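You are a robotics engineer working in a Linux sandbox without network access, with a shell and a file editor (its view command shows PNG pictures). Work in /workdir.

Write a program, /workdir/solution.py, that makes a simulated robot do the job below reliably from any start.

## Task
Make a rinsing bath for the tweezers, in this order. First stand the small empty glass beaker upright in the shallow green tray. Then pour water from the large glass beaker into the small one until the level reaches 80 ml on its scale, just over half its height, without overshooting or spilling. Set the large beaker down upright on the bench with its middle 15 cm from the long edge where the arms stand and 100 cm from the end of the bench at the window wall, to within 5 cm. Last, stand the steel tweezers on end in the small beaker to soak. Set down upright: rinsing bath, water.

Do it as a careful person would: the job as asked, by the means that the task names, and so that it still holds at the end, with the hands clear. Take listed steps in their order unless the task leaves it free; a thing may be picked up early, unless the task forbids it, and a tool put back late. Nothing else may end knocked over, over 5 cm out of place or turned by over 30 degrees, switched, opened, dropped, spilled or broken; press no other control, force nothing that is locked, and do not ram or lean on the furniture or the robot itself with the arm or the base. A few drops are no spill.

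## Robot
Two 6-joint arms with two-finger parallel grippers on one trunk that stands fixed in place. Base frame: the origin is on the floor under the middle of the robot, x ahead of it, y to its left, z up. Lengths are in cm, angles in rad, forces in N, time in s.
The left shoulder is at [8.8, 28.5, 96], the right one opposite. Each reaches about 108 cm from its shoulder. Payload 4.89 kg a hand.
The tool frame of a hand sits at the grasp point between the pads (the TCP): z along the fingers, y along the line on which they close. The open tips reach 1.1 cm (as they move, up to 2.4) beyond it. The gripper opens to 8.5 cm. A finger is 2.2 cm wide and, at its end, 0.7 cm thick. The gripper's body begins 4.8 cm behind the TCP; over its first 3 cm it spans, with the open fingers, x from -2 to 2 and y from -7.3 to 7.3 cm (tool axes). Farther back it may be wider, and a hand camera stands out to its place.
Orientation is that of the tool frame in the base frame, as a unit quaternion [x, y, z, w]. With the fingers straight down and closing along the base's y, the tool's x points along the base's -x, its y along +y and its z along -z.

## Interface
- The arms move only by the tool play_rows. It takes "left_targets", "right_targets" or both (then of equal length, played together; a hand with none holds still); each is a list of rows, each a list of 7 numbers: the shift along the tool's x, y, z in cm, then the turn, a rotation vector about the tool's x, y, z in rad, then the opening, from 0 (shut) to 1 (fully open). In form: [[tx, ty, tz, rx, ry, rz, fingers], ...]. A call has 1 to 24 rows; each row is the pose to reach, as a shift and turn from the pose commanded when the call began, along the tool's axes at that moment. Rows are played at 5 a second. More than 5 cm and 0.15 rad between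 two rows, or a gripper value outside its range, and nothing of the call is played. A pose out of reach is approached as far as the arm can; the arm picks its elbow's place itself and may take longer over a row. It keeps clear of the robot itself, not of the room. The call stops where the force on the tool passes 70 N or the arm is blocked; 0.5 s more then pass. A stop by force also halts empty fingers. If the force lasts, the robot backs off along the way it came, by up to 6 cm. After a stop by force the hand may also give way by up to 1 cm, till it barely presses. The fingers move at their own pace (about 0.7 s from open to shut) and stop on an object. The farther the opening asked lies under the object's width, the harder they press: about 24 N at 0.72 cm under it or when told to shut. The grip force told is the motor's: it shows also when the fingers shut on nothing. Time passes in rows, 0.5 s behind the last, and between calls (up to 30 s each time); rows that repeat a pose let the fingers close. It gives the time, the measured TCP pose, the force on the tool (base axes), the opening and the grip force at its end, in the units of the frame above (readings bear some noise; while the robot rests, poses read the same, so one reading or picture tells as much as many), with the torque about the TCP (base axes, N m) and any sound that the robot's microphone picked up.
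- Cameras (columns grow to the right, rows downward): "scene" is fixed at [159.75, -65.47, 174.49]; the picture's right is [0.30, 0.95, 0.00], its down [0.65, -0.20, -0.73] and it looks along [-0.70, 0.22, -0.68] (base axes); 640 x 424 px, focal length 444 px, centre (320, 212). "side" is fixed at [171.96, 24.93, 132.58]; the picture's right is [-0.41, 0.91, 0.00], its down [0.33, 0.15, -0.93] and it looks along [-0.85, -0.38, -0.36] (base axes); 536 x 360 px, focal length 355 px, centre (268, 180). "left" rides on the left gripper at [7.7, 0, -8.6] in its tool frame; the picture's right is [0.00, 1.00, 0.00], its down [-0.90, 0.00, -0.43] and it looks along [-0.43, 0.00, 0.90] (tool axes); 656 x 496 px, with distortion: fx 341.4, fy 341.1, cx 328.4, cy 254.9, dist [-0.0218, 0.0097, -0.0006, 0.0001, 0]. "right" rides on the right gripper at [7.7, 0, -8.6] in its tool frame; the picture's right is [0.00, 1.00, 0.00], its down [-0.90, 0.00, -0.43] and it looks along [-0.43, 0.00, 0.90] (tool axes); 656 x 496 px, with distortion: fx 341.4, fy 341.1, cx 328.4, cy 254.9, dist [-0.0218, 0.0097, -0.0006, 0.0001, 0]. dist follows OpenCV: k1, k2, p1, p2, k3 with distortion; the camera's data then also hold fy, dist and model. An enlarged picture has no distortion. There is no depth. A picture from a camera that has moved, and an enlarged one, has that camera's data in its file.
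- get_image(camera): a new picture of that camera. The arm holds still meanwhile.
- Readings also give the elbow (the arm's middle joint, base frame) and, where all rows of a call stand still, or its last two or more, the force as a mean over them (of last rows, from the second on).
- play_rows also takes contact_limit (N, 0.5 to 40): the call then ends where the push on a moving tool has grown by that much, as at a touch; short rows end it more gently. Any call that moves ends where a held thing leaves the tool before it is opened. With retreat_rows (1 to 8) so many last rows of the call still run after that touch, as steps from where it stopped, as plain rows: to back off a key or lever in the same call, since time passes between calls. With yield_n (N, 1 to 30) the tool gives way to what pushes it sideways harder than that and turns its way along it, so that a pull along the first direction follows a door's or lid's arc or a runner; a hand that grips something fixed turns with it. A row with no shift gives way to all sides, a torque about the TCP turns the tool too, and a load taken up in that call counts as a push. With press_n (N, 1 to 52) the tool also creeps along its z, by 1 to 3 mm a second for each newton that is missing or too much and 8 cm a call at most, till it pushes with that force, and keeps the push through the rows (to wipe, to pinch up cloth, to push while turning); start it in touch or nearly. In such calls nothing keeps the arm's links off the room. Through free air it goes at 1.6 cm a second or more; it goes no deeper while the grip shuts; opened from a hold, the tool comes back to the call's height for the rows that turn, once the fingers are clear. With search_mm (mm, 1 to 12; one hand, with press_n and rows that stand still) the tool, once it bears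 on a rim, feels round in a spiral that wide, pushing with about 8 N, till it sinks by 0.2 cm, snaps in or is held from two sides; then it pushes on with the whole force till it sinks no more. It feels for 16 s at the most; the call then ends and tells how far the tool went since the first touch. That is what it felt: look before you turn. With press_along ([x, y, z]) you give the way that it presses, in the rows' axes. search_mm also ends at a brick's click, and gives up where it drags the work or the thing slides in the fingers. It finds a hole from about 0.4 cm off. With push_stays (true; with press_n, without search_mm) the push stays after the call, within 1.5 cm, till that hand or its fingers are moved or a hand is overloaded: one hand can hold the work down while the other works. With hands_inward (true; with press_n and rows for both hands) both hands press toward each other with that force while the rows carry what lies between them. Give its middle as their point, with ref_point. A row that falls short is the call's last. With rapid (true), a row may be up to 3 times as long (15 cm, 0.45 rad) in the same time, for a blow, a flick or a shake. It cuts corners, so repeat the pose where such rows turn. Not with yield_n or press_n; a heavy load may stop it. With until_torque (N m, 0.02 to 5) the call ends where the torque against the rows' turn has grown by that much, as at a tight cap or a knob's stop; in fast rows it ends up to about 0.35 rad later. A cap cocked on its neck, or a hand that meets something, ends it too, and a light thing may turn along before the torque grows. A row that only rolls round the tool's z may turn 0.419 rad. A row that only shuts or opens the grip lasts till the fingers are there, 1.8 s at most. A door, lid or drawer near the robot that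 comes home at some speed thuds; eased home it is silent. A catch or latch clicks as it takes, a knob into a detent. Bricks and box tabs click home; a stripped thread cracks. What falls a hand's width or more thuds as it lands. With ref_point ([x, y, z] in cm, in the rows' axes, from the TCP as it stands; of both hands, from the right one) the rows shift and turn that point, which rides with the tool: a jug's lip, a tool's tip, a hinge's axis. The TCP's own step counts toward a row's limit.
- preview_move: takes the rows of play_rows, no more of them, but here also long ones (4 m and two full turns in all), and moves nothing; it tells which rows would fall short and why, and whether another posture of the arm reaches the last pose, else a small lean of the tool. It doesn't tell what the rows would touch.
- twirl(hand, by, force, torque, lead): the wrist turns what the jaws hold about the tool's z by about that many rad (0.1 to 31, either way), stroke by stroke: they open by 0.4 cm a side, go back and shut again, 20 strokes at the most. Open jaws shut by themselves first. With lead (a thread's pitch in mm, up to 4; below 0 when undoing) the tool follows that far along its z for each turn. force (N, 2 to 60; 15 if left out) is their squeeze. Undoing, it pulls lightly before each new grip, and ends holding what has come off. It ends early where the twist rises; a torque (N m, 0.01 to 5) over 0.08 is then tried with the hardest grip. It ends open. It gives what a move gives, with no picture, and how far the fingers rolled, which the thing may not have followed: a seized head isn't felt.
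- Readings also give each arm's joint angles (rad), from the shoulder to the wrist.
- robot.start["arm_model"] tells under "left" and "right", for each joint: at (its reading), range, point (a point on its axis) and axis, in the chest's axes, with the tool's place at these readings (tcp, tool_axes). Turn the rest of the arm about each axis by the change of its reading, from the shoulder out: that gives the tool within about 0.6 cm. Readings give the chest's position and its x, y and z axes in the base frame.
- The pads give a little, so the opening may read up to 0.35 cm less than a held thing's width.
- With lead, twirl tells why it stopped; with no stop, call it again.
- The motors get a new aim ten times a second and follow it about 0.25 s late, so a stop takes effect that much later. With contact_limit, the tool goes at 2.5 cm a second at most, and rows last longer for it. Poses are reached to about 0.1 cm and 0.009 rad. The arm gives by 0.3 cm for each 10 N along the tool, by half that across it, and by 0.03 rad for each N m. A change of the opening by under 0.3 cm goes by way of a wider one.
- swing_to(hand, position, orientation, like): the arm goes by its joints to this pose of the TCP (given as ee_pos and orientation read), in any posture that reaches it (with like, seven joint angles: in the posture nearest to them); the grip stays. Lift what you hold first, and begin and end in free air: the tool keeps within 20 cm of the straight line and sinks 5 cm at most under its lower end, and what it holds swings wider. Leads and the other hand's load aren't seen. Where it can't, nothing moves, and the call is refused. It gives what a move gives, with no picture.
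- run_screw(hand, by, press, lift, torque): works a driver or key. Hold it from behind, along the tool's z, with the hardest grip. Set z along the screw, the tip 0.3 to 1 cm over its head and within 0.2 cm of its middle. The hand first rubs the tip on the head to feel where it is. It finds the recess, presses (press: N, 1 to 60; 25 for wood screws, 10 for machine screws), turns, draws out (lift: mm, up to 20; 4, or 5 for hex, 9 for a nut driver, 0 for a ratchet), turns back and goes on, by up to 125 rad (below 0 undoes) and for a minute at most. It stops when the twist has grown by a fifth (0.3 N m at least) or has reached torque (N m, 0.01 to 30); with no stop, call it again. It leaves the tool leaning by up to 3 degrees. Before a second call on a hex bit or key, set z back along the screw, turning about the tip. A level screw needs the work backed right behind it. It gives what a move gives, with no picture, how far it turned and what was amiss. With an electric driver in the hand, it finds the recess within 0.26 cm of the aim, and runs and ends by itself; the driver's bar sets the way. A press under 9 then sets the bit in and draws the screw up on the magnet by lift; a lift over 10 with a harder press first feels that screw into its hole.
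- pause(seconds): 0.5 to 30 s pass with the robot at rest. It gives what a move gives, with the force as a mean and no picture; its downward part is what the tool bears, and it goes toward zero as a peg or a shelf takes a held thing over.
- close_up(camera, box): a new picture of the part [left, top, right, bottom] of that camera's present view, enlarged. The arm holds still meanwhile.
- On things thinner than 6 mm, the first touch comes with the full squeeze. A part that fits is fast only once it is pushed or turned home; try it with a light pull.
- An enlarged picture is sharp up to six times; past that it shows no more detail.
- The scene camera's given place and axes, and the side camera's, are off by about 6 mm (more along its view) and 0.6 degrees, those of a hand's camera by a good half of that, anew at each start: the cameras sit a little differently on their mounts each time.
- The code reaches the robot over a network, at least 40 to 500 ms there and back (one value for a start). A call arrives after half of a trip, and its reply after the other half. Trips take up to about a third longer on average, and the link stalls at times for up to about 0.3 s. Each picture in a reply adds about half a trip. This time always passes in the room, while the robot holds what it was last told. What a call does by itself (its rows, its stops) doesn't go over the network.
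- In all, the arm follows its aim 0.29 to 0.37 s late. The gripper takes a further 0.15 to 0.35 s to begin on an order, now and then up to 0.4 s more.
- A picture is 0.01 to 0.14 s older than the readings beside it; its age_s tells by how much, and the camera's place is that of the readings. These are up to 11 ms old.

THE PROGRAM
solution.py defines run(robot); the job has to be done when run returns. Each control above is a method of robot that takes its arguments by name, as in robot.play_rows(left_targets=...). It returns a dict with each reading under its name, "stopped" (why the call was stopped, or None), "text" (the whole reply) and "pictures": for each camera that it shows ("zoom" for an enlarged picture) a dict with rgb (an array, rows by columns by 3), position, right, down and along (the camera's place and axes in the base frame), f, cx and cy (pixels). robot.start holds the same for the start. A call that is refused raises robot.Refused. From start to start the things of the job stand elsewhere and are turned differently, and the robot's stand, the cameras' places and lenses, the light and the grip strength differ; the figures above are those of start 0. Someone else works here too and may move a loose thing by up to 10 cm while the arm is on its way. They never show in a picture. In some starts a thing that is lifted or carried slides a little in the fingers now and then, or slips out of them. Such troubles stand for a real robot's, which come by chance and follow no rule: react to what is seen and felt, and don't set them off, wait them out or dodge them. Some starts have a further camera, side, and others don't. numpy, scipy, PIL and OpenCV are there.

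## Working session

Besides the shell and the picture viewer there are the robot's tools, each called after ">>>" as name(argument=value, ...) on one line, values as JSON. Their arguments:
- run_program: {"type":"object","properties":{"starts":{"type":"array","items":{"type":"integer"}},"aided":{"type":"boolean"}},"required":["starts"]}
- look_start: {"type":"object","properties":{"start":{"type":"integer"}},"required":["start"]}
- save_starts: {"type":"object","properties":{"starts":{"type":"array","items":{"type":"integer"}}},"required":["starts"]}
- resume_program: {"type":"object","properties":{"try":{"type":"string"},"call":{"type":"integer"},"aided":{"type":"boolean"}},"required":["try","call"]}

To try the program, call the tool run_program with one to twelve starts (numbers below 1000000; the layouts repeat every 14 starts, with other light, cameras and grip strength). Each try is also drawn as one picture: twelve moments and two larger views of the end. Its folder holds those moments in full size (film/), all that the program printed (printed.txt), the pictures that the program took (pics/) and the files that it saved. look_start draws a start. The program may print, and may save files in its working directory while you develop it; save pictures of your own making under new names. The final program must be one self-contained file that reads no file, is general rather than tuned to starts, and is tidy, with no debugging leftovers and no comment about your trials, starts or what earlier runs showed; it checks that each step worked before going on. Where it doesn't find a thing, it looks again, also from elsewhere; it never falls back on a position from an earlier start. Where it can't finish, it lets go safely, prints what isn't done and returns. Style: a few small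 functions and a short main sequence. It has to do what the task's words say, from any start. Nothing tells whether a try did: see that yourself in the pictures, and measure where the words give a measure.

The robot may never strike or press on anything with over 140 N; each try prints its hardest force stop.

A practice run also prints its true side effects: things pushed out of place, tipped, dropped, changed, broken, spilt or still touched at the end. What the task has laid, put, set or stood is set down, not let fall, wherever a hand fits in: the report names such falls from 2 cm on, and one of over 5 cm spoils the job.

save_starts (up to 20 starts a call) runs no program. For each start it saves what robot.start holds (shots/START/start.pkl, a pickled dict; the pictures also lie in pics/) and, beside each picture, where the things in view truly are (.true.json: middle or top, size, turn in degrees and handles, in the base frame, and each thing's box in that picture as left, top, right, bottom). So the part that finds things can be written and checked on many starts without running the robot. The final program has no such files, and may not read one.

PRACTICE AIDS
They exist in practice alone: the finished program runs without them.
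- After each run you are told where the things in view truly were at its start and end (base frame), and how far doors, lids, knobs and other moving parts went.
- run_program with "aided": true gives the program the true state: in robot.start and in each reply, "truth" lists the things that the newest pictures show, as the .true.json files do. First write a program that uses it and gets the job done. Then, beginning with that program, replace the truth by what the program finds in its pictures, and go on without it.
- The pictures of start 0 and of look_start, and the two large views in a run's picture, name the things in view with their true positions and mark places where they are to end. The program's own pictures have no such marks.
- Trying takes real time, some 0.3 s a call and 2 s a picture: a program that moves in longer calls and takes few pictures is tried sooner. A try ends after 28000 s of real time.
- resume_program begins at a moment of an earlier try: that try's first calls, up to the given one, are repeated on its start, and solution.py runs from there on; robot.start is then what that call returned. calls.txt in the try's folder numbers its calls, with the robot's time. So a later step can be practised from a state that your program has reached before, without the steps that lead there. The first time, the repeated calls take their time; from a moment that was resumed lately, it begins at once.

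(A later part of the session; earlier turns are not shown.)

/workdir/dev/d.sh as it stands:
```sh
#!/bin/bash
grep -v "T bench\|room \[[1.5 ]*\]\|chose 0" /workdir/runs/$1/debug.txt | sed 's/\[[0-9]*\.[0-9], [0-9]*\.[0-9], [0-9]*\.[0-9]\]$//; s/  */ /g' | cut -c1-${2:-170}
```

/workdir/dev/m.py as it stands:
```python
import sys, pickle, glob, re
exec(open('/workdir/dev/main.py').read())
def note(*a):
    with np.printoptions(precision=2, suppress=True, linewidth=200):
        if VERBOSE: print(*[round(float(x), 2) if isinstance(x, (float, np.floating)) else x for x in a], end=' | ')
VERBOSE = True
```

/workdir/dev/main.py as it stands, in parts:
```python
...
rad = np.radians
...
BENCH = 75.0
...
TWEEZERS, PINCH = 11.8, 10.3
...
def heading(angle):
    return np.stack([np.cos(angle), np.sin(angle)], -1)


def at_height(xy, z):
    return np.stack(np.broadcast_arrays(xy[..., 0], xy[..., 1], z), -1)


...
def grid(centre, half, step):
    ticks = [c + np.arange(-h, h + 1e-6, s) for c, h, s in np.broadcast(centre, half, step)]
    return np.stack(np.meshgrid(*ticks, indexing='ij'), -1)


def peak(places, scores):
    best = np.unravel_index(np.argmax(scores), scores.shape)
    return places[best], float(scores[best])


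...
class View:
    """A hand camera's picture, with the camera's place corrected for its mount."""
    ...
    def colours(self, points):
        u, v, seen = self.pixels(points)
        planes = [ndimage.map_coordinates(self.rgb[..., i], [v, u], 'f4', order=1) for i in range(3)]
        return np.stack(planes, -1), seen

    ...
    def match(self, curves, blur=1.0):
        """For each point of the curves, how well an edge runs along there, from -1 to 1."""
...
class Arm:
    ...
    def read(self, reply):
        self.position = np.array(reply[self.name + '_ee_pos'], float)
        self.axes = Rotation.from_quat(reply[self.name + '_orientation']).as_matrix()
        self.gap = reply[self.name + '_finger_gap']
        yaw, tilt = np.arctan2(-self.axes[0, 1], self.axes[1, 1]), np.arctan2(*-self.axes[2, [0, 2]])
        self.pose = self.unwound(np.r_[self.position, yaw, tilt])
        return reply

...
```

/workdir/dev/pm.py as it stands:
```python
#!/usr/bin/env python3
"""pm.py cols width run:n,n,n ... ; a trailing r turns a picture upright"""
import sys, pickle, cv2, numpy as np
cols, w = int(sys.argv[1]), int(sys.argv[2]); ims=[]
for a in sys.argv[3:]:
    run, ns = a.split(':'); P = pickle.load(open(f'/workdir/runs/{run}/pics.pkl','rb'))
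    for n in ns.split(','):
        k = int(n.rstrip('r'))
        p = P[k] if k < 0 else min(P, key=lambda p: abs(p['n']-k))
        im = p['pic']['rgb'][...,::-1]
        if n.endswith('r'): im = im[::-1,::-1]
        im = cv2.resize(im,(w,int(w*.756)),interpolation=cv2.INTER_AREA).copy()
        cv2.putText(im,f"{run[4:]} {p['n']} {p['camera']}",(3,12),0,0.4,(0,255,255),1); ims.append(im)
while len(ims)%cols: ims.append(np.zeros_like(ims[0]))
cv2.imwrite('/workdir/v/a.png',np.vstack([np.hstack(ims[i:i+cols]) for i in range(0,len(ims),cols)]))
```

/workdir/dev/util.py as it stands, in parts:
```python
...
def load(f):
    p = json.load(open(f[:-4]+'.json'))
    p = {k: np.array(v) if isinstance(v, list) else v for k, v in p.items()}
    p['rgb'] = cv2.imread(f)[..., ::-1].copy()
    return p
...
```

```bash
cd /workdir; sed -n 481,1000p dev/main.py
```

```text
        rim = x + 1j * y + sides * np.exp(1j * angle)
        rim = at_height(np.stack([rim.real, rim.imag], -1), BENCH + TRAY_HEIGHT)
        count = sum(view.pixels(rim)[2].mean((-1, -2)) for view in views)
        return sum(view.match(rim).mean((-1, -2)) for view in views) / np.maximum(count, 1)

    place, value = search(score, [*middle, 0], ([2, 2, 1.6], [0.25, 0.25, 0.08]), ([0.3, 0.3, 0.08], [0.06, 0.06, 0.016]))
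    note('tray', place, value, amount)  #D
    expect(amount > 0.12 and value > 0.4, 'the tray is not in sight')
    return place[:2]


def tweezers_pattern(angle, step):
    """A filter for two bright legs that meet toward the heading, with bare bench round them."""
    xy = grid([0, 0], 7.6, step)
    along, across, end = xy @ heading(angle), abs(xy @ heading(angle + np.pi / 2)), TWEEZERS / 2
    off_leg = across - np.interp(along, [-end, end], [0.55, 0.03])
    legs = np.exp(-(off_leg / 0.16) ** 2) * (abs(along) < end)
    around = (abs(along) < end + 1.3) & (off_leg < 1.1) & ((off_leg > 0.4) | (abs(along) > end + 0.2))
    beyond = around & (off_leg < 0.3)
    return (legs / legs.sum() - 0.8 * around / around.sum() - 0.2 * beyond / beyond.sum()).astype('f4')


def find_tweezers(views, centre, half, step, angles):
    """The middle of the lying tweezers and the heading from their tips to their joint."""
    xy = grid(centre, half, step)
    ridges = count = 0
    for view in views:
        rgb, seen = view.colours(at_height(xy, BENCH + 0.6))
        ground = ndimage.grey_opening(rgb.min(-1), int(0.8 / step))
        ridges, count = ridges + seen * np.clip((rgb.min(-1) - ground) / (ground + 10), 0, 1), count + seen
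    ridges = ndimage.grey_dilation((ridges / np.maximum(count, 1)).astype('f4'), round(0.15 / step))
    fits = [(*peak(xy, cv2.filter2D(ridges, -1, tweezers_pattern(a, step), borderType=cv2.BORDER_CONSTANT)), a)
            for a in angles]
    middle, value, angle = max(fits, key=lambda fit: fit[1])
    note('tweezers', middle, np.degrees(angle), value)  #D
    expect(value > 0.45, 'the tweezers are not in sight')
    return middle, angle


def find_clutter(scan, bench):
    """Points in the room over the bench that none of the views shows to be empty."""
    xy = grid(scan.centre, scan.half + 6, 1.0)
    points = at_height(xy[..., None, :], BENCH + np.arange(1.5, 10))
    light, seen = (np.array(a) for a in zip(*(view.brightness(points) for view in scan.views)))
    filled = (~seen | (light > 1.6)).all(0) & seen.any(0) & ((xy - bench.corner) @ bench.inward > 2)[..., None]
    return points[ndimage.binary_opening(np.cumprod(filled, -1), np.ones((2, 2, 1)))]


def apart(points, xy, distance):
    return points[np.linalg.norm(points[:, :2] - xy, axis=1) > distance]


def beaker_outline(kind):
    """Rim, foot and sides of a held beaker as its own hand's camera sees them."""
    t = np.linspace(-1, 1, 24)
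    rim = [at_height(kind.radius * heading(t * np.pi / 2 + turn), 0) for turn in (0, np.pi)]
    foot = at_height(kind.radius * heading(np.pi + 1.1 * t), -kind.height)
    sides = [at_height(1.02 * kind.radius * heading(rad(a)), -kind.height * (0.65 + 0.3 * t)) for a in (-110, 110)]
    return np.array([*rim, foot, *sides])


def tweezers_outline(start, end):
    """The two long edges of the upright tweezers, between these distances from their tips."""
    z = np.linspace(start, end, 40)
    half = np.interp(z, [0, 2, 3.5, 6], [0.07, 0.25, 0.34, 0.4])
    return np.array([np.c_[side * half, 0 * z, z] for side in (-1, 1)])


def moved(points, shifts):
    """The points tipped about the y axis and shifted, once for each (x, y, z, tip)."""
    x, y, z, tip = (shifts[(..., i) + (None,) * (points.ndim - 1)] for i in range(4))
    ahead, up = points[..., 0], points[..., 2]
    return np.stack([x + np.cos(tip) * ahead + np.sin(tip) * up, y + points[..., 1],
                     z - np.sin(tip) * ahead + np.cos(tip) * up], -1)


def fit_hold(arm, hold, view, outline, play):
    """How a thing sits in the fingers, where it may have turned and slid by up to `play`."""
    upright = tool_axes(0, hold.lean)
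    origin = upright @ hold.origin

    def score(shifts):
        curves = arm.position + moved(origin + outline, shifts) @ (upright @ arm.axes.T)
        return view.match(curves, 2.0).mean((-1, -2))

    unmoved = search(score, np.zeros(4), ([0.3, 0.3, 0.3, 0.02], [0.1, 0.1, 0.1, 0.02]))[1]
    shift, value = search(lambda shifts: score(shifts) - abs(shifts) @ (0, 0, 0.02, 0.4), [0, 0, -play / 3, 0],
                          ([1.2, 0.15, play * 2 / 3, 0.3], [0.15, 0.15, 0.15, 0.02]),
                          ([0.15, 0.15, 0.15, 0.02], [0.05, 0.05, 0.05, 0.005]))
    note('hold', arm.name, shift[:3], np.degrees(shift[3]), value, 'unmoved', unmoved, 'SLID' * (value > unmoved + 0.06), 'gap', arm.gap)  #D
    if value < unmoved + 0.06:
        return hold, unmoved
    return Hold(moved(origin, shift) @ upright, hold.lean + shift[3]), value


def find_surface(view, xy, radius, heights, blur):
    """The height of a water surface, by its near and far edge, and how well they show."""
    rings = circle(xy, radius, heights[:, None], 72)
    facing = (rings[0, :, :2] - xy) @ (view.eye[:2] - xy) / radius / np.linalg.norm(view.eye[:2] - xy)
    return peak(heights, view.match(rings, blur)[:, abs(facing) > 0.35].mean(1))


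def water_kept(tip):
    """The ml that stay in the large beaker when it is tipped that far."""
    x = np.linspace(-3.4, 3.4, 201)
    depth = np.maximum(9.3 - np.multiply.outer(np.tan(tip), 3.4 - x), 0)
    return (2 * np.sqrt(np.maximum(3.4 ** 2 - x * x, 0)) * depth).sum(-1) * (x[1] - x[0])


def tip_to_keep(water):
    tips = rad(np.arange(85, 20, -0.5))
    return np.interp(water, water_kept(tips), tips)


# ---------------------------------------------------------------- parts of the steps

def scan_bench(arm, bench, attempt):
    """Looks over the arm's part of the bench from two sides; from other places at each attempt."""
    centre = bench.place(16, 92 - 26 * arm.side + (0, 0, 0, 14, -14, 0)[attempt])
    scan = SimpleNamespace(views=[], centre=centre, half=np.array([21.0, 30.0]))
    for yaw in arm.side * rad([15, -65]) + rad((0, 0, 35, -20, 20, -35)[attempt]):
        arm.go_to_view(at_height(centre, BENCH), yaw + rad([0, 25, -25, 50, -50]), rad(15), 42)
        scan.views.append(arm.look())
    return scan


def look_down_at(arm, kind, xy, floor):
    """A close view into a beaker, and the beaker's exact place."""
    rim = floor + kind.height
    arm.go_to_view(at_height(xy, rim), [arm.pose[3], *rad([-30, 60, -110, 110])], rad(8), 21)
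    view = arm.look(cylinder(xy, kind.radius + 2, floor, rim))
    return view, measure_beaker(view, kind, xy, floor)


def find_bath(arm, xy):
    """Finds the tray with the small beaker in it anew, near where it was."""
    arm.go_to_view(at_height(xy, BENCH), rad([-30, 0, -60]), rad(15), 42)
    return look_down_at(arm, SMALL, find_tray([arm.look()], xy, 16), TRAY_FLOOR)[1]


def bath_points(bath):
    return np.vstack([cylinder(bath, SMALL.radius, BENCH, BATH_RIM), cylinder(bath, 6.5, BENCH, BENCH + TRAY_HEIGHT)])


def take_beaker(arm, kind, xy, clutter):
    """Grips a beaker across its spout and lifts it; gives the view from just before the grip."""
    view, xy = look_down_at(arm, kind, xy, BENCH)
    spout, distinct = find_spout(view, kind, xy)
    expect(kind is SMALL or distinct > 0.35, "the large beaker's spout is not clear to see")
    hold, rim = Hold(tool_axes(0, kind.lean).T @ (0, 0, kind.depth), kind.lean), BENCH + kind.height
    yaws = spout + rad([0, 6, -6, 12, -12] if kind is LARGE else [0, 180, 25, -25, 155, -155, 50, -50, 130, -130])
    grasps = [carry_pose(hold, at_height(xy, rim), yaw) for yaw in yaws]
    grasp = grasps[arm.choose([[pose] for pose in grasps], apart(clutter, xy, kind.radius + 2))]
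    arm.opening = 1.0
    arm.travel(above(grasp))
    expect(not arm.feel_to(above(grasp, rim + 2.8)), f'the hand met something over the {kind.name}')
    grasp[:2] = (xy + measure_beaker(arm.look(cylinder(xy, kind.radius + 1, BENCH, rim)), kind, xy, BENCH)) / 2
    expect(not arm.feel_to(grasp), f'the hand met something beside the {kind.name}')
    arm.go(grasp)
    view = arm.look(past_fingers=False)
    seen, value = fit_hold(arm, hold, view, beaker_outline(kind), 0.9)
    expect(value > 0.55 and np.linalg.norm(seen.origin - hold.origin) < 0.8, f'the {kind.name} is not between the fingers')
    arm.grip(2 * kind.radius - 1.0)
    expect(abs(arm.gap - 2.05 * kind.radius) < 0.5, f'the fingers missed the {kind.name}')
    arm.hold, arm.source = hold, (at_height(grasp, rim), grasp[3])
    arm.go(above(grasp), 0.3)
    check_grip(arm, kind)
    return view


def follow_slide(arm, kind):
    hold, value = fit_hold(arm, arm.hold, arm.look(past_fingers=False), beaker_outline(kind), 4.5)
    expect(value > 0.5, f'the {kind.name} is not seen in the hand')
    arm.hold = hold


def check_grip(arm, kind):
    """Follows a slide of the beaker in the fingers, and makes sure that the grip is still good."""
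    follow_slide(arm, kind)
    ahead, _, depth = tool_axes(0, arm.hold.lean) @ arm.hold.origin
    expect(depth > kind.depth - 1.3 and abs(ahead) < 0.9 and abs(arm.hold.lean - kind.lean) < rad(10),
           f'the {kind.name} has slid in the fingers')


def carry_over(arm, kind, xy, floor, clutter):
    """Carries the beaker over a place, turned so that the hand has room to set it down there."""
    yaws = arm.pose[3] + rad([0, -30, 30, -60, 60, -90, 90, -120, -150])
    poses = [carry_pose(arm.hold, at_height(xy, floor + kind.height), yaw) for yaw in yaws]
    arm.travel(above(poses[arm.choose([[pose] for pose in poses], clutter)]), 0.5)


def stand_beaker(arm, kind, xy, floor):
    """Lowers the beaker, and lets go once it is felt and seen to stand on that floor."""
    rim, yaw = at_height(xy, floor + kind.height), arm.pose[3]
    follow_slide(arm, kind)
    touched = arm.lower(carry_pose(arm.hold, rim, yaw))
    follow_slide(arm, kind)
    note('set down', touched, arm.pose[2] - carry_pose(arm.hold, rim, yaw)[2])  #D
    expect(touched and arm.pose[2] < carry_pose(arm.hold, rim, yaw)[2] + 0.75, f'the {kind.name} does not stand squarely')
    arm.release()


def pour_pose(hold, bath, yaw, tip):
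    """The lip comes down over the bath's middle as the beaker tips; its wall stays off the rim."""
    steep = max(tip, rad(48))
    z = BATH_RIM + (0.4 + 2.85 * np.cos(steep)) / np.sin(steep) + np.interp(tip, [0, rad(48)], [11, 0])
    return carry_pose(hold, at_height(bath, z), yaw, tip, (3.9, 0, 0))


def tip_beaker(arm, bath, yaw, tip, rows, stay=0):
    start = arm.hold.lean - arm.pose[4]
    arm.play([pour_pose(arm.hold, bath, yaw, t) for t in start + eased(rows, stay) * (tip - start)])


def look_at_bath(arm, bath):
    """A close view of the bath from the side, and where its rim shows in it."""
    view = arm.look(cylinder(bath, SMALL.radius + 2, TRAY_FLOOR - 0.5, BATH_RIM + 2))
    xy, value = search(lambda p: view.match(circle(p, SMALL.radius, BATH_RIM, 60), 3.0).mean(-1), bath, (0.9, 0.05))
    note('bath', xy - bath, value)  #D
    expect(value > 0.3, 'the small beaker is not where it was stood')
    return view, xy


def read_level(arm, bath, low, high):
    """The level in ml, once the water is so calm that two readings in a row agree."""
    levels, last = np.arange(low, high, 0.5), np.inf
    for _ in range(6):
        view, xy = look_at_bath(arm, bath)
        z, value = find_surface(view, xy, 2.58, BATH_BOTTOM + levels / ML_PER_CM, 3.0)
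        level = (z - BATH_BOTTOM) * ML_PER_CM
        note('level', level, value)  #D
        if abs(level - last) < 1.6 and value > 0.35:
            return (level + last) / 2
        last = level
        arm.robot.pause(seconds=1.0)
    raise Setback('the level is not clear to see')


def fill_bath(left, right, bath, yaw, water, level):
    """Pours briskly, so that nothing runs down the glass, and reads the level after each portion."""
    tip_beaker(left, bath, yaw, tip_to_keep(water) - rad(7), 22)
    aim = LEVEL - 13 if level < LEVEL - 25 else LEVEL - 4
    tip, lean = tip_to_keep(water - (aim - level)) + rad(2.3), LARGE.lean
    for _ in range(6):
        check_grip(left, LARGE)
        look_at_bath(right, bath)
        # Where the beaker has slid toward upright, the next reading tells how much to make up for.
        tip, lean = tip - max(lean - left.hold.lean, 0), left.hold.lean
        tip_beaker(left, bath, yaw, tip, *((16, 8) if aim - level > 30 else (8, 10)))
        look_at_bath(right, bath)  #D
        tip_beaker(left, bath, yaw, tip, 1, 3)
        tip_beaker(left, bath, yaw, tip - rad(10), 5, 10)
        level = read_level(right, bath, max(level - 3, 15), aim + 25)
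        note('portion', np.degrees(tip), aim, level, water)  #D
        if level > LEVEL - 2.5:
            return level
        aim = LEVEL + 0.5 if level > LEVEL - 26 else LEVEL - 10
        tip += rad((aim - level - 2) / ML_PER_DEGREE)
    raise Setback('the level does not rise')


def take_tweezers(arm, scan, clutter):
    """Pinches the tweezers near their joint as one holds a pencil, with a corner of the pads."""
    middle, angle = find_tweezers(scan.views, scan.centre, scan.half + 4, 0.15, rad(np.arange(0, 360, 4.0)))
    grips = [(Hold(PAD_CORNER + tool_axes(0, lean).T @ (-0.2, 0, -PINCH), lean), angle + turn)
             for turn in rad([0, 9, -9, 16, -16]) for lean in rad([60, 68, 75, 82])]

    def source(yaw):
        return at_height(middle + (PINCH - TWEEZERS / 2) * heading(angle), BENCH + 0.4), yaw, np.pi / 2, (0, 0, PINCH)

    hold, yaw = grips[arm.choose([[carry_pose(hold, *source(yaw))] for hold, yaw in grips],
                                 apart(clutter, middle + 3 * heading(angle), 3.5), 2.5)]
    arm.opening = 0.3
    arm.travel(above(carry_pose(hold, *source(yaw)), FREE_AIR + 0.5))
    for height in (3.5, 1.0):
        middle, angle = find_tweezers([arm.look(circle(middle, 7, BENCH))], middle, 9, 0.05, angle + rad(np.arange(-6, 6.1)))
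        pose = carry_pose(hold, *source(yaw))
        expect(not arm.feel_to(above(pose, pose[2] + height)), 'the hand met something over the tweezers')
    arm.feel_to(above(pose, pose[2] - 0.8), 0.12, 3.0)
    note('touch', arm.pose[2] - pose[2], 'turn', np.degrees(yaw - angle))  #D
    expect(arm.pose[2] < pose[2] + 0.35, 'a finger came down on something')
    arm.go(above(pose, arm.pose[2] + 0.15))
    arm.grip(0.0)
    note('pinch', arm.gap)  #D
    expect(arm.gap > 0.15, 'the fingers missed the tweezers')
    arm.hold, arm.source = hold, source(yaw)
    arm.go(above(pose), 0.4)
    arm.look()  #D


def dip_pose(hold, bath, yaw, part):
    """The tips go from over the bath's middle (0) to its bottom (1) as the tweezers lean over."""
    ahead, z, tip = (np.interp(part, [0, 0.3, 1, 1.2], values) for values in (
        [0, 0, -1.5, -1.5], [BATH_RIM + 2.5, BATH_RIM, BATH_BOTTOM, BATH_BOTTOM - 1.5], rad([14, 14, 24, 24])))
    return carry_pose(hold, at_height(bath + ahead * heading(yaw), z), yaw, tip)


def tweezers_in_bath(view, bath, yaw):
    """Whether the view shows the tweezers leaning on the bath's rim, about toward the heading."""
    outlines = moved(tweezers_outline(7.5, TWEEZERS), grid([-2, 0, 0, rad(34)], [0.6, 0.9, 0, rad(10)], [0.1, 0.3, 1, 0.02]))
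    foot = at_height(bath, BATH_BOTTOM)
    values = [view.match(foot + outlines @ Rotation.from_euler('z', turn).as_matrix().T, 2.0).mean((-1, -2)).max()
              for turn in yaw + rad(np.arange(-45, 46, 9))]
    note('in bath', np.round(values, 2))  #D
    return max(values) > 0.4


# ---------------------------------------------------------------- the steps

def survey(left, right, job, attempt):
    """Finds the bench, and from the same pictures how the hand cameras sit on their mounts."""
    views = {left: [], right: []}
    for arm in views:
        arm.go_to_view(np.array([47, 38 * arm.side, BENCH]), rad([0, 20, -20]), rad(5 + 5 * attempt), 55)
        views[arm].append(arm.look())
    edge = Bench.front_edge(views[left] + views[right], 0)[1][0]
    left.go_to_view(np.array([edge + 14, 50, BENCH]), rad([0, -20, 20]), rad(20), 55)
    views[left].append(left.look())
    bench = Bench(views[left] + views[right])
    views[right] += scan_bench(right, bench, attempt).views
    right.park()
    views[left] += scan_bench(left, bench, attempt).views
    for arm in views:
        arm.mount = calibrate([arm.first_picture] + [view.picture for view in views[arm]])
        note('mount', arm.mount)  #D
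    job.bench = Bench([View(view.picture, arm.mount, arm.gap) for arm in views for view in views[arm]])
    note('bench', job.bench.corner, job.bench.inward)  #D


def stand_small_beaker(left, right, job, attempt):
    scan = scan_bench(left, job.bench, attempt)
    large = find_beaker(scan, LARGE)
    small, tray = find_beaker(scan, SMALL, large), find_tray(scan.views, scan.centre, scan.half)
    clutter = np.vstack([find_clutter(scan, job.bench), cylinder(large, LARGE.radius, BENCH, BENCH + LARGE.height)])
    take_beaker(left, SMALL, small, clutter)
    carry_over(left, SMALL, tray, TRAY_FLOOR, apart(clutter, tray, 8))
    tray = find_tray([left.look()], tray, 16)
    stand_beaker(left, SMALL, tray, TRAY_FLOOR)
    job.bath = look_down_at(left, SMALL, tray, TRAY_FLOOR)[1]


def pour_water(left, right, job, attempt):
    job.bath = bath = find_bath(left, job.bath) if attempt else job.bath
    scan = scan_bench(left, job.bench, attempt)
    job.clutter = np.vstack([apart(find_clutter(scan, job.bench), bath, 8), bath_points(bath)])
    view = take_beaker(left, LARGE, find_beaker(scan, LARGE, bath), job.clutter)
    surface, value = find_surface(view, left.source[0][:2], 3.33, BENCH + np.arange(1.5, 8, 0.02), 2.0)
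    note('water', surface - BENCH, value)  #D
    expect(value > 0.45, "the large beaker's water is not clear to see")
    water = np.pi * 3.4 ** 2 * (surface - BENCH - 0.2)
    job.water = job.water or water
    aside = at_height(bath + (4, 20), TRAVEL + LARGE.depth)
    left.travel(carry_pose(left.hold, aside, rad(90)), 0.5)
    right.go_to_view(at_height(bath, BATH_RIM - 2.5), np.roll(rad([15, 0, -15, 30, -30]), -(attempt // 2)), rad(63), 26)
    yaws = rad([90, 75, 105, 60])
    yaw = yaws[left.choose([[pour_pose(left.hold, bath, yaw, rad(tip)) for tip in (0, 48, 80)] for yaw in yaws])]
    level = read_level(right, bath, 15, 120) if job.water - water > 20 else max(job.water - water, 0)
    left.travel(pour_pose(left.hold, bath, yaw, 0), 0.5)
    try:
        look_at_bath(right, bath)
        check_grip(left, LARGE)
        if level < LEVEL - 2.5:
            level = fill_bath(left, right, bath, yaw, water, level)
    finally:
        if left.hold:
            tip_beaker(left, bath, yaw, 0, 20)
            left.travel(carry_pose(left.hold, aside, yaw), 0.5)
    read_level(right, bath, 50, 110)  #D
    print(f'The level stands at {level:.0f} ml.')


def set_large_beaker_down(left, right, job, attempt):
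    right.park()
    if not left.hold:
        take_beaker(left, LARGE, find_beaker(scan_bench(left, job.bench, attempt), LARGE, job.bath), job.clutter)
    goal = job.bench.place(*GOAL) + (attempt > 1) * 3 * heading(attempt * np.pi / 2)
    from_bath = np.linalg.norm(goal - job.bath)
    goal += (goal - job.bath) / from_bath * np.clip(11.5 - from_bath, 0, 4)
    carry_over(left, LARGE, goal, BENCH, job.clutter)
    stand_beaker(left, LARGE, goal, BENCH)
    left.go(above(left.pose), 0.4)
    job.large = measure_beaker(left.look(cylinder(goal, 5, BENCH, BENCH + LARGE.height)), LARGE, goal, BENCH)


def soak_tweezers(left, right, job, attempt):
    if attempt:
        job.bath = find_bath(left, job.bath)
    left.park()
    bath, scan = job.bath, scan_bench(right, job.bench, attempt)
    clutter = np.vstack([apart(find_clutter(scan, job.bench), bath, 8), bath_points(bath),
                         cylinder(job.large, LARGE.radius, BENCH, BENCH + LARGE.height)])
    take_tweezers(right, scan, clutter)
    yaws = np.roll(rad([45, 30, 60, 15, 0, -15, 75, 90, -30, 110, 130]), -attempt)
    yaw = yaws[right.choose([[dip_pose(right.hold, bath, yaw, part) for part in (0, 1)] for yaw in yaws],
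                            apart(clutter, bath, 3), 2.0)]
    start = dip_pose(right.hold, bath, yaw, 0)
    right.go(above(right.pose, start[2] + 3), 0.5)
    right.go(above(start, start[2] + 3), 0.6)
    left.go_to_view(at_height(bath, BATH_RIM + 3), yaw + rad([-90, -110, -70, -130, 90, 110]), rad(63), 30)
    look_at_bath(left, bath)
    right.go(start, 0.5)
    region = cylinder(bath, 5, TRAY_FLOOR, BATH_RIM + 13)
    hold, value = fit_hold(right, right.hold, left.look(region), tweezers_outline(0.3, TWEEZERS - 3), 1.35)
    expect(value > 0.2, 'the tweezers are not seen in the hand')
    right.hold = hold
    right.go(dip_pose(hold, bath, yaw, 0))
    touched = right.play([dip_pose(hold, bath, yaw, part) for part in np.r_[0:0.8:0.05, 0.8:1.2:0.017]], contact_limit=2.0)
    short = right.pose[2] - dip_pose(hold, bath, yaw, 1)[2]
    note('dip', touched, short)  #D
    left.look(region)  #D
    if short > 1.8:
        right.go(start, 0.3)
        raise Setback("the tweezers did not reach the bath's bottom")
    right.release()
    right.go(start, 0.3)
    expect(tweezers_in_bath(left.look(region), bath, yaw), 'the tweezers are not seen in the bath')


STEPS = [('find the bench', survey),
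         ('stand the small beaker in the tray', stand_small_beaker),
         ('pour water up to 80 ml', pour_water),
         ('set the large beaker down in its place', set_large_beaker_down),
         ('stand the tweezers in the bath', soak_tweezers)]


def withdraw(robot, arms):
    """Empties and parks both hands; one that finds the other in its way gets a second turn."""
    for arm in 2 * arms:
        try:
            arm.back_off()
        except (Setback, robot.Refused) as trouble:
            print(f'Backing off: {trouble}.')


def carry_out(robot, arms, job, words, step):
    """Tries a step, backing off after each setback; tells whether it got done."""
    for attempt in range(ATTEMPTS):
        try:
            step(*arms, job, attempt)
            return True
        except (Setback, robot.Refused) as trouble:
            print(f'Trying to {words}: {trouble}.')
            note('SETBACK', trouble)  #D
        withdraw(robot, arms)
        if any(arm.hold for arm in arms):
            break
    return False


def run(robot):
    left, right = arms = Arm(robot, 'left'), Arm(robot, 'right')
    left.other, right.other = right, left
    job = SimpleNamespace(water=None)
    for number, (words, step) in enumerate(STEPS):
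        if not carry_out(robot, arms, job, words, step):
            print('Not done:', '; '.join(words for words, _ in STEPS[number:]) + '.')
            return
    withdraw(robot, arms)
    print('The rinsing bath is made.')
```

```bash
cd /workdir; for r in 29 39 32 40; do echo == $r; dev/d.sh 012_start$r 150 | sed -n '/tweezers \[/,$p' | grep -v "T small\|T large\|T rins\|T tray\|T water" | head -48; done
```

```text
== 29
154 206.8 tweezers [ 52.35 -43.4 ] 96.0 0.72
158 210.1 tweezers [ 52.2 -43.3] 95.0 0.75
160 215.0 tweezers [ 52.25 -43.3 ] 95.0 0.75
162 220.3 stopped stopped in row 13 (right hand): the force on the tool changed by as much as was asked; the
162 220.3 touch -0.22 turn 1.0
164 223.7 pinch 0.36
165 226.3 stopped stopped in row 10 (right hand): the held thing left the tool; the commanded pose is now th
165 226.3 text heard: thud
165 226.3 T steel [ 54.5 -40.9 75.1 110. ] ('r', 77.7)
165 226.3 SETBACK the load has slipped out of the right hand
175 235.8 tray [52.86 -8.57 -0.24] 0.98 0.23
179 238.4 measure small beaker [53.16 -8.72] [ 0.3 -0.15] 0.8
189 248.7 tweezers [ 57.9 -38.3] 104.0 0.44
189 248.7 SETBACK the tweezers are not in sight
198 256.4 tray [52.85 -8.53 -0.26] 0.98 0.23
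202 259.0 measure small beaker [53.1 -8.73] [ 0.25 -0.2 ] 0.8
212 269.4 tweezers [ 54.6 -40.85] 288.0 0.37
212 269.4 SETBACK the tweezers are not in sight
221 277.8 tray [52.85 -8.54 -0.24] 0.98 0.23
225 280.2 measure small beaker [53.1 -8.69] [ 0.25 -0.15] 0.8
235 290.4 tweezers [ 57.9 -37.9] 104.0 0.4
235 290.4 SETBACK the tweezers are not in sight
245 299.6 tray [52.79 -8.63 -0.24] 0.98 0.22
249 302.0 measure small beaker [53.14 -8.68] [ 0.35 -0.05] 0.8
259 313.0 tweezers [ 54.6 -40.8] 288.0 0.44
259 313.0 SETBACK the tweezers are not in sight
268 321.3 tray [52.83 -8.56 -0.24] 0.98 0.23
272 323.8 measure small beaker [53.08 -8.71] [ 0.25 -0.15] 0.81
282 334.2 tweezers [ 64.05 -39.65] 284.0 0.41
282 334.2 SETBACK the tweezers are not in sight
287 337.4 END
== 39
158 254.2 tweezers [ 41.2 -54.85] 288.0 0.78
162 260.6 tweezers [ 41.15 -54.9 ] 287.0 0.74
164 266.2 tweezers [ 41.15 -54.95] 288.0 0.73
166 272.6 stopped stopped in row 14 (right hand): the force on the tool changed by as much as was asked; the
166 272.6 touch -0.23 turn 0.0
168 276.5 T steel [ 41.3 -55. 75.4 -70. ]
168 276.5 pinch 0.34
169 280.1 stopped stopped in row 12 (right hand): the held thing left the tool; the commanded pose is now th
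169 280.1 text heard: thud
169 280.1 T steel [ 46.8 -50.8 75.4 -95. ] ('r', 77.7)
169 280.1 SETBACK the load has slipped out of the right hand
179 291.6 tray [41.11 -6.75 0.91] 0.93 0.23
183 295.0 measure small beaker [41.26 -6.7 ] [0.15 0.05] 0.83
193 307.8 tweezers [ 47.2 -50.65] 264.0 0.71
197 314.8 tweezers [ 47.2 -50.65] 265.0 0.73
199 320.3 tweezers [ 47.15 -50.8 ] 265.0 0.74
201 326.0 stopped stopped in row 12 (right hand): the force on the tool changed by as much as was asked; the
201 326.0 touch -0.22 turn -1.0
203 329.5 T steel [ 47.1 -50.8 75.4 -97. ]
203 329.5 pinch 0.36
204 332.8 T steel [ 47. -50.7 91.2 -97. ] ('r', 77.8)
207 335.9 T steel [ 46.9 -50.7 96.3 -97. ] ('r', 93.6)
208 339.0 stopped stopped in row 12 (right hand): the held thing left the tool; the commanded pose is now th
208 339.0 text heard: thud, thud
208 339.0 T steel [ 41.3 -45.2 75.6 -78. ] ('r', 98.7)
208 339.0 SETBACK the load has slipped out of the right hand
218 349.2 tray [41.08 -6.7 0.91] 0.94 0.23
222 352.8 measure small beaker [41.28 -6.7 ] [0.2 0. ] 0.83
232 365.7 tweezers [ 58.15 -37.9 ] 104.0 0.38
232 365.7 SETBACK the tweezers are not in sight
241 376.3 tray [41.16 -6.7 0.91] 0.94 0.23
245 379.8 measure small beaker [41.31 -6.7 ] [0.15 0. ] 0.84
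255 392.8 tweezers [ 58.6 -40.2] 280.0 0.5
255 392.8 room [ 0.2 0.9 1. 1.1 -0.1 0.5 1.1 1.3 -0. 0.9 1. 1. -0.2 0.3 0.8 1.4 -0.2 0.9 1. 0.9]
256 392.8 chose 15
259 398.4 tweezers [ 57.5 -41.75] 281.0 0.49
261 404.1 tweezers [ 57.4 -40.4] 280.0 0.51
262 406.4 stopped stopped in row 5 (right hand): the force on the tool changed by as much as was asked; the 
262 406.4 SETBACK the hand met something over the tweezers
274 422.4 tray [41. -6.52 0.94] 0.93 0.23
278 425.8 measure small beaker [41.3 -6.67] [ 0.3 -0.15] 0.83
288 439.3 tweezers [ 57.85 -38.9 ] 100.0 0.41
288 439.3 SETBACK the tweezers are not in sight
297 449.6 tray [41.11 -6.49 0.93] 0.96 0.23
301 453.1 measure small beaker [41.31 -6.69] [ 0.2 -0.2] 0.84
311 466.2 tweezers [ 58.6 -40.9] 280.0 0.43
311 466.2 SETBACK the tweezers are not in sight
316 470.5 END
== 32
155 218.2 tweezers [ 46.8 -51.65] 28.0 0.64
159 221.4 tweezers [ 46.5 -51.85] 27.0 0.74
161 226.4 tweezers [ 46.6 -51.8] 27.0 0.73
163 231.8 stopped stopped in row 14 (right hand): the force on the tool changed by as much as was asked; the
163 231.8 touch -0.2 turn 1.0
165 235.4 T steel [ 46.6 -51.7 75.4 29. ]
165 235.4 pinch 0.35
166 237.6 stopped stopped in row 9 (right hand): the held thing left the tool; the commanded pose is now the
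166 237.6 T steel [ 47. -52. 75.4 28. ] ('r', 77.8)
166 237.6 SETBACK the load has slipped out of the right hand
178 249.4 tray [40.66 -5.9 -1.25] 0.97 0.2
182 251.9 measure small beaker [40.56 -5.9 ] [-0.1 0. ] 0.74
192 262.4 tweezers [ 46.95 -52.25] 28.0 0.73
196 265.7 tweezers [ 47.05 -52.2 ] 28.0 0.75
198 270.7 tweezers [ 47.05 -52.25] 28.0 0.75
200 276.0 stopped stopped in row 13 (right hand): the force on the tool changed by as much as was asked; the
200 276.0 touch -0.22 turn 0.0
202 279.4 pinch 0.35
203 282.6 T steel [ 46.9 -52. 91.1 29. ] ('r', 77.8)
206 284.7 stopped stopped in row 7 (right hand): the held thing left the tool; the commanded pose is now the
206 284.7 text heard: thud, thud
206 284.7 T steel [ 47. -43.1 75.1 -124. ] ('r', 93.5)
206 284.7 SETBACK the load has slipped out of the right hand
216 293.2 tray [40.63 -5.9 -1.23] 0.97 0.2
220 295.7 measure small beaker [40.58 -5.9 ] [-0.05 0. ] 0.74
230 305.9 tweezers [ 46.95 -43.1 ] 56.0 0.47
234 309.4 tweezers [ 46.5 -43.7] 56.0 0.74
236 314.4 tweezers [ 47. -42.95] 56.0 0.73
238 319.8 stopped stopped in row 13 (right hand): the force on the tool changed by as much as was asked; the
238 319.8 touch -0.23 turn 0.0
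240 323.2 pinch 0.47
241 326.4 T steel [ 47.1 -43. 90.9 -123. ] ('r', 77.7)
244 328.7 T steel [ 47. -43. 96.2 -123. ] ('r', 93.5)
245 333.1 T steel [ 41.3 -4.5 93.3 -116. ] ('r', 98.8)
249 337.0 bath [-0.05 0.1 ] 0.68
250 339.1 T steel [ 41.4 -4.5 90.5 -118. ] ('r', 98.5)
251 339.1 hold right [-0.15 0. 0.6 ] -2.58 0.57 unmoved 0.55 gap 0.47
252 341.2 T steel [ 41.4 -4.5 90.4 -116. ] ('r', 95.7)
253 346.7 T steel [ 41. -4.9 81.9 -119. ] ('r', 95.6)
254 348.7 stopped stopped in row 7 (right hand): the force on the tool changed by as much as was asked; the 
254 348.7 T steel [ 41.2 -5. 81.2 -120. ] ('r', 87.3)
254 348.7 dip True 0.12
256 350.6 T steel [ 40.9 -4.9 80.7 -115. ]
258 353.6 in bath [0.37 0.37 0.49 0.54 0.61 0.65 0.65 0.65 0.65 0.66 0.66]
265 363.5 END
== 40
156 209.6 tweezers [ 49.4 -41.75] 28.0 0.68
160 212.8 tweezers [ 49.45 -41.75] 27.0 0.75
162 217.7 tweezers [ 49.55 -41.75] 27.0 0.75
164 223.1 stopped stopped in row 13 (right hand): the force on the tool changed by as much as was asked; the
164 223.1 touch -0.2 turn 1.0
166 225.9 pinch 0.34
167 228.2 stopped stopped in row 9 (right hand): the held thing left the tool; the commanded pose is now the
167 228.2 T steel [ 49.3 -41.1 75.4 32. ] ('r', 77.8)
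167 228.2 SETBACK the load has slipped out of the right hand
179 240.3 tray [48.53 -4.54 0.77] 0.92 0.19
183 242.7 measure small beaker [48.63 -4.54] [0.1 0. ] 0.79
193 252.8 tweezers [ 49.4 -41.15] 32.0 0.71
197 256.0 tweezers [ 49.45 -41.15] 32.0 0.75
198 260.9 T steel [ 51.2 -35.8 75.4 11. ]
199 260.9 tweezers [ 46.05 -37.1 ] 26.0 0.12
199 260.9 SETBACK the tweezers are not in sight
200 260.9 T steel [ 52. -33.8 75.4 9. ]
213 277.5 tray [48.44 -4.42 0.77] 0.93 0.19
217 279.9 measure small beaker [48.64 -4.52] [ 0.2 -0.1] 0.79
227 289.8 tweezers [ 52.1 -33.8] 8.0 0.61
227 289.8 room [ 1.5 1.5 0.7 0.2 1.5 0.8 0.3 -0.1 1.5 1.5 1.2 0.5 0.9 0.3 0. -0.1 1.5 1.5 1.5 0.8]
231 294.2 tweezers [ 52.15 -33.9 ] 9.0 0.73
233 299.2 tweezers [ 52.2 -33.9] 9.0 0.74
235 304.4 stopped stopped in row 13 (right hand): the force on the tool changed by as much as was asked; the
235 304.4 touch -0.21 turn -1.0
237 308.0 T steel [ 52. -33.6 75.4 9. ]
237 308.0 pinch 0.36
238 311.1 T steel [ 52. -33.7 91.1 9. ] ('r', 77.8)
241 313.4 T steel [ 52. -33.8 96.4 9. ] ('r', 93.5)
242 318.3 T steel [48.9 -3.1 93.1 57. ] ('r', 98.8)
246 321.9 bath [-0.3 0.2] 0.64
247 324.0 T steel [49.1 -3.2 90.3 58. ] ('r', 98.5)
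248 324.0 hold right [ 0.15 -0.3 0.6 ] -0.29 0.55 unmoved 0.54 gap 0.36
250 331.6 T steel [48.8 -3.8 81.7 59. ] ('r', 95.6)
251 332.9 stopped stopped in row 4 (right hand): the force on the tool changed by as much as was asked; the 
251 332.9 T steel [48.8 -3.7 81.3 59. ] ('r', 87.4)
251 332.9 dip True 0.49
253 334.2 T steel [48.5 -3.3 80.8 60. ]
255 336.9 in bath [0.41 0.37 0.35 0.39 0.48 0.51 0.52 0.51 0.51 0.51 0.52]
262 346.8 END
```

```bash
cd /workdir; cat dev/harness.py; python3 dev/pm.py 2 760 012_start29:185,189 012_start39:232 012_start32:236
```

```text
import pickle as _pickle, traceback as _tb
_LOG = open('debug.txt', 'w', buffering=1)
_S = dict(n=0, t=0.0, last={}, pics=[], arms=[])
def note(*a):
    with np.printoptions(precision=2, suppress=True, linewidth=200):
        print('%3d %6.1f' % (_S['n'], _S['t']), *[round(float(x), 2) if isinstance(x, (float, np.floating)) else x for x in a], file=_LOG)
class _Proxy:
    def __init__(s, robot):
        s._r = robot; s.start = robot.start; s.Refused = robot.Refused; s._truth(robot.start)
    def _truth(s, r):
        for t in r.get('truth', []) or []:
            k = t['name']
            if k in ('small rinsing beaker', 'water beaker', 'steel tweezers', 'good cell tray', 'bench back strip'):
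                if k == 'good cell tray' and 'top' not in t: continue
                v = np.r_[t.get('centre', t.get('top')), t.get('yaw', 0)]
                if k not in _S['last'] or np.abs((v - _S['last'][k])*[1, 1, 1, 0.1]).max() > 0.15:
                    _S['last'][k] = v; note('   T', k[:5], v, *[(a.name[0], round(float(a.position[2]), 1)) for a in _S['arms'] if a.hold])
    def __getattr__(s, name):
        f = getattr(s._r, name)
        def call(**kw):
            r = f(**kw)
            _S['n'] += 1; _S['t'] = r.get('time', _S['t'])
            if r.get('stopped'): note('   stopped', r['stopped'][:90])
            if name == 'preview_move' and 'every row is in reach' not in r['text']: note('   preview', r['text'][:160].replace('\n', ' '))
            for line in r.get('text', '').split('\n'):
                if name == 'play_rows' and any(w in line.lower() for w in ('sound', 'heard', 'short', 'thud', 'slid', 'slip')): note('   text', line[:200])
            s._truth(r)
            if r.get('pictures') and name in ('get_image', 'close_up'):
                pic = next(iter(r['pictures'].values()))
                _S['pics'].append(dict(n=_S['n'], t=_S['t'], camera=kw['camera'], zoom=name == 'close_up', pic=pic, truth=r.get('truth'),
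                    arms={a.name: dict(position=a.position, axes=a.axes, pose=a.pose, gap=a.gap, hold=a.hold and tuple(a.hold), mount=a.mount) for a in _S['arms']}))
            return r
        return call
_init = Arm.__init__
def _init2(self, *a):
    _init(self, *a); _S['arms'].append(self)
Arm.__init__ = _init2
_run = run
def run(robot):
    try:
        _run(_Proxy(robot))
    except Exception:
        note(_tb.format_exc()); print(_tb.format_exc()[-600:])
    note('END')
    _pickle.dump(_S['pics'], open('pics.pkl', 'wb'))
```

View /workdir/v/a.png

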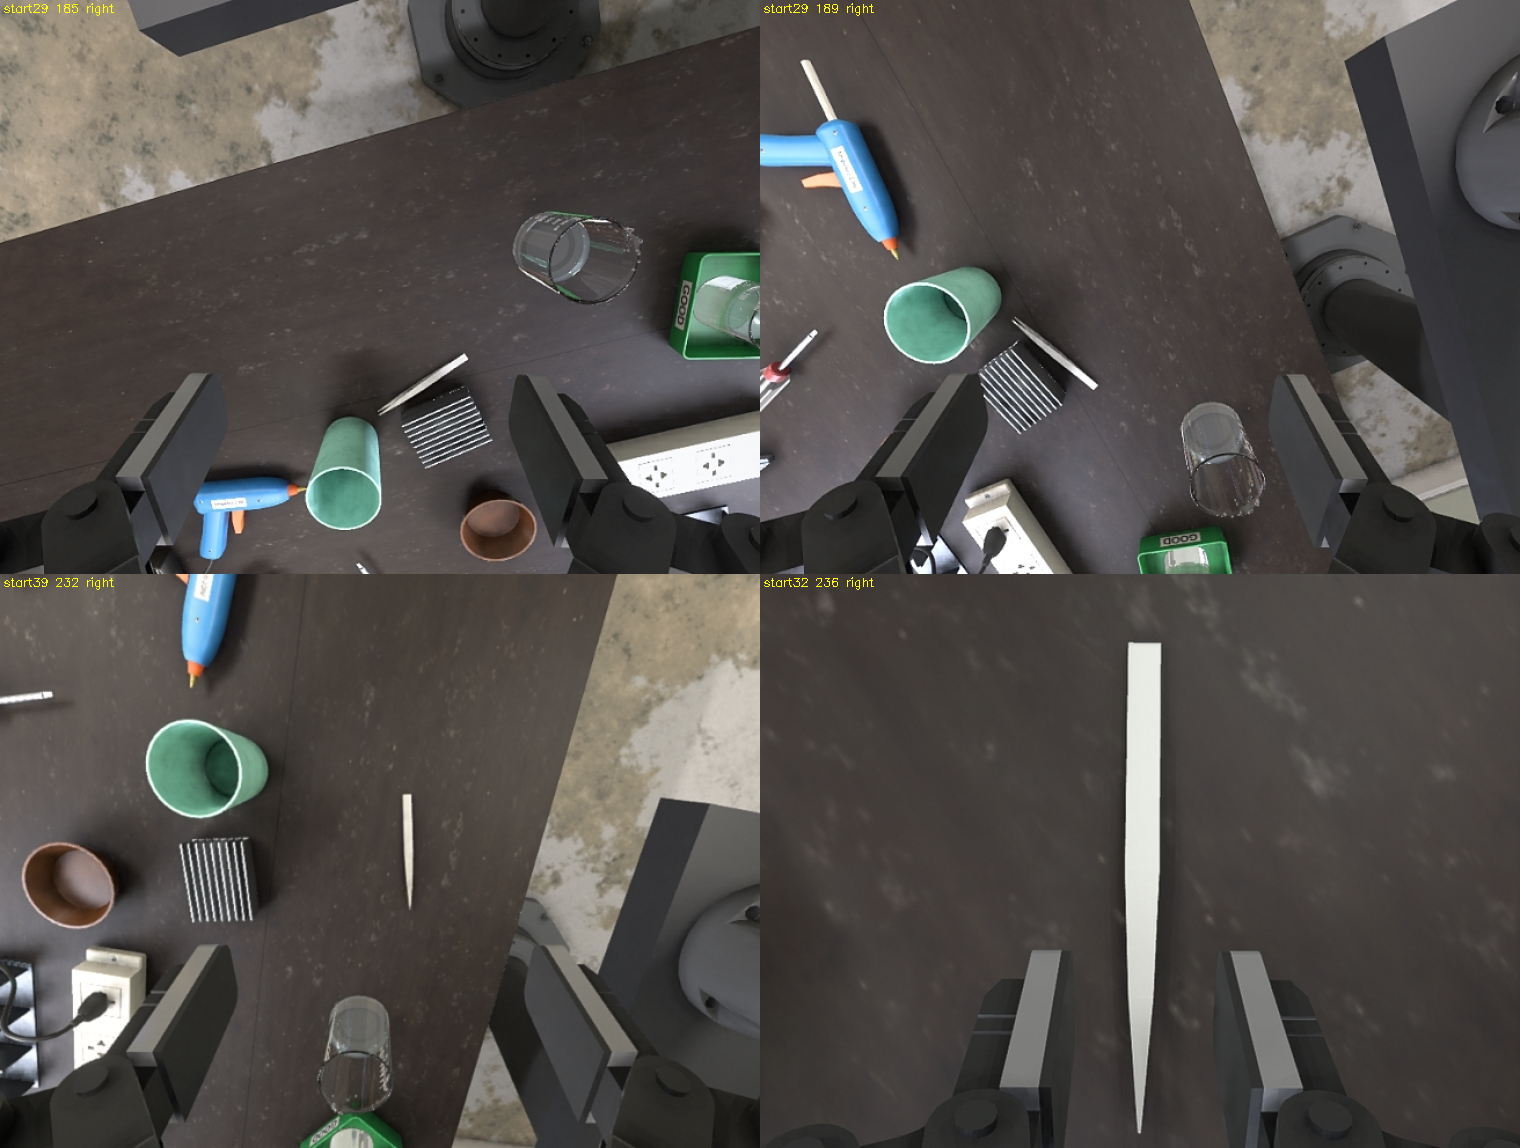

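```bash
cd /workdir
cat > dev/mkset.py <<'E'
exec(open('/workdir/dev/m.py').read())
S=[]
for d in sorted(glob.glob('/workdir/runs/0[01][0-9]_start*')):
    try: P=pickle.load(open(d+'/pics.pkl','rb'))
    except Exception: continue
    L=open(d+'/debug.txt').read().split('\n')
    bench=[l for l in L if re.match(r' *\d+ +[\d.]+ bench',l)]
    if not bench: continue
    nums=[float(x) for x in re.findall(r'-?\d+\.?\d*',bench[0].split('bench')[1])]
    corner=np.array(nums[:2])
    T=[(int(l.split()[0]),[float(x) for x in re.findall(r'-?\d+\.?\d*',l.split('steel')[1].split(']')[0])]) for l in L if 'T steel' in l]
    for l in L:
        m=re.match(r' *(\d+) +[\d.]+ tweezers \[(.*?)\] (\S+) (\S+)',l)
        if not m: continue
        n=int(m[1]); R=[e for e in P if e['camera']=='right' and e['n']<=n]
        es=R[-1:] if R[-1]['zoom'] else R[-2:]
        tr=[t for k,t in T if k<=n][-1]
        S.append(dict(run=d[-11:].strip('s/'),n=n,zoom=R[-1]['zoom'],views=[(e['pic'],e['arms']['right']['mount'],e['arms']['right']['gap']) for e in es],truth=tr,corner=corner,old=([float(x) for x in m[2].split()],float(m[3]),float(m[4]))))
print(len(S), sum(not s['zoom'] for s in S))
pickle.dump(S,open('/workdir/dev/twset.pkl','wb'))
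E
python3 dev/mkset.py; nproc; free -g | head -2
```

```text
2
               total        used        free      shared  buff/cache   available
Mem:               3           0           3           0           0           3Traceback (most recent call last):
  File "/workdir/dev/mkset.py", line 17, in <module>
    tr=[t for k,t in T if k<=n][-1]
       ~~~~~~~~~~~~~~~~~~~~~~~~^^^^
IndexError: list index out of range
```

```bash
cd /workdir; sed -i 's/tr=\[t for k,t in T if k<=n\]\[-1\]/tr=([t for k,t in T if k<=n] or [T[0][1]])[-1]/' dev/mkset.py; python3 dev/mkset.py
cat > dev/tw.py <<'E'
exec(open('/workdir/dev/m.py').read())
VERBOSE=False
import time
S=pickle.load(open('/workdir/dev/twset.pkl','rb'))

def half_width(z): return np.interp(z, [0, 2, 3.5, 6], [0.07, 0.25, 0.34, 0.4])

def patterns(angle, step, flat):
    xy = grid([0, 0], 7.6, step)
    along, across = xy @ heading(angle) + TWEEZERS / 2, abs(xy @ heading(angle + np.pi / 2))
    off = np.maximum(across - half_width(along) + 0.12, 0) if flat else across - np.interp(along, [0, TWEEZERS], [0.55, 0.03])
    past = abs(along - TWEEZERS / 2) - TWEEZERS / 2
    steel = np.exp(-(off / 0.16) ** 2) * (past < 0)
    around = (past < 1.3) & (off < 1.1) & ((off > (FL if flat else 0.4)) | (past > 0.2))
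    beyond = around & (off < 0.3) & (past>0.2)
    out=[]
    for part in (along < 4, abs(along-6)<2, along > 8):
        s, a = steel * part, around * part
        out.append((s / s.sum() - 0.8 * a / a.sum() - 0.2 * beyond / beyond.sum()).astype('f4'))
    return out
FL=0.3
def ridge_map(views, xy, step):
    ridges = count = 0
    for view in views:
        rgb, seen = view.colours(at_height(xy, BENCH + 0.6))
        ground = ndimage.grey_opening(rgb.min(-1), int(1.3 / step))
        ridges, count = ridges + seen * np.clip((rgb.min(-1) - ground) / (ground + 10), 0, 1), count + seen
    return ndimage.grey_dilation((ridges / np.maximum(count, 1)).astype('f4'), round(0.15 / step))

def scores(s):
    views=[View(*v) for v in s['views']]
    tr=np.array(s['truth'])
    if s['zoom']:
        c,half,step=np.array(s['old'][0]),9,0.05; a0=rad(s['old'][1]); angles=np.r_[a0+rad(np.arange(-4,4.1,2)),a0+np.pi+rad(np.arange(-4,4.1,2))]
    else:
        c,half,step=s['corner']+(16,-118),np.array([25,34.]),0.15; angles=rad(np.arange(0,360,4.))
    xy=grid(c,half,step); R=ridge_map(views,xy,step)
    far=np.linalg.norm(xy-tr[:2],axis=-1)>3
    res={}
    for flat in (0,1):
        for a in angles:
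            f=np.array([cv2.filter2D(R,-1,p,borderType=cv2.BORDER_CONSTANT) for p in patterns(a,step,flat)])
            for nm,v in (('mean',f.mean(0)),('min',f.min(0))):
                for key,m in (((flat,np.cos(a-rad(tr[3]))>0),~far),('far',far)):
                    if not m.any(): continue
                    p,val=peak(xy,np.where(m,v,-1))
                    if val>res.get((nm,key),(-1,))[0]: res[nm,key]=(val,p,a)
    return res
if __name__=='__main__':
  for s in S:
    if sys.argv[1]=='odd' and not (s['run'][-2:] in ('29','39','32')): continue
    if sys.argv[1]=='scan' and (s['zoom'] or s['run'][-2:] in ('29','39','32')): continue
    r=scores(s)
    print(s['run'],s['n'],'Z' if s['zoom'] else 's',s['truth'][2],'old',s['old'][2],*[nm+' V %.2f/%.2f F %.2f/%.2f far %.2f |'%tuple(r.get((nm,k),(-1,))[0] for k in ((0,True),(0,False),(1,True),(1,False),'far')) for nm in ('mean','min')],flush=True)
E
time python3 dev/tw.py odd
```

```text
Traceback (most recent call last):
  File "/workdir/dev/mkset.py", line 17, in <module>
    tr=([t for k,t in T if k<=n] or [T[0][1]])[-1]
                                     ~^^^
IndexError: list index out of range
Traceback (most recent call last):
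  File "/workdir/dev/tw.py", line 4, in <module>
    S=pickle.load(open('/workdir/dev/twset.pkl','rb'))
                  ~~~~^^^^^^^^^^^^^^^^^^^^^^^^^^^^^^^
FileNotFoundError: [Errno 2] No such file or directory: '/workdir/dev/twset.pkl'

real	0m0.356s
user	0m0.424s
sys	0m0.043s
```

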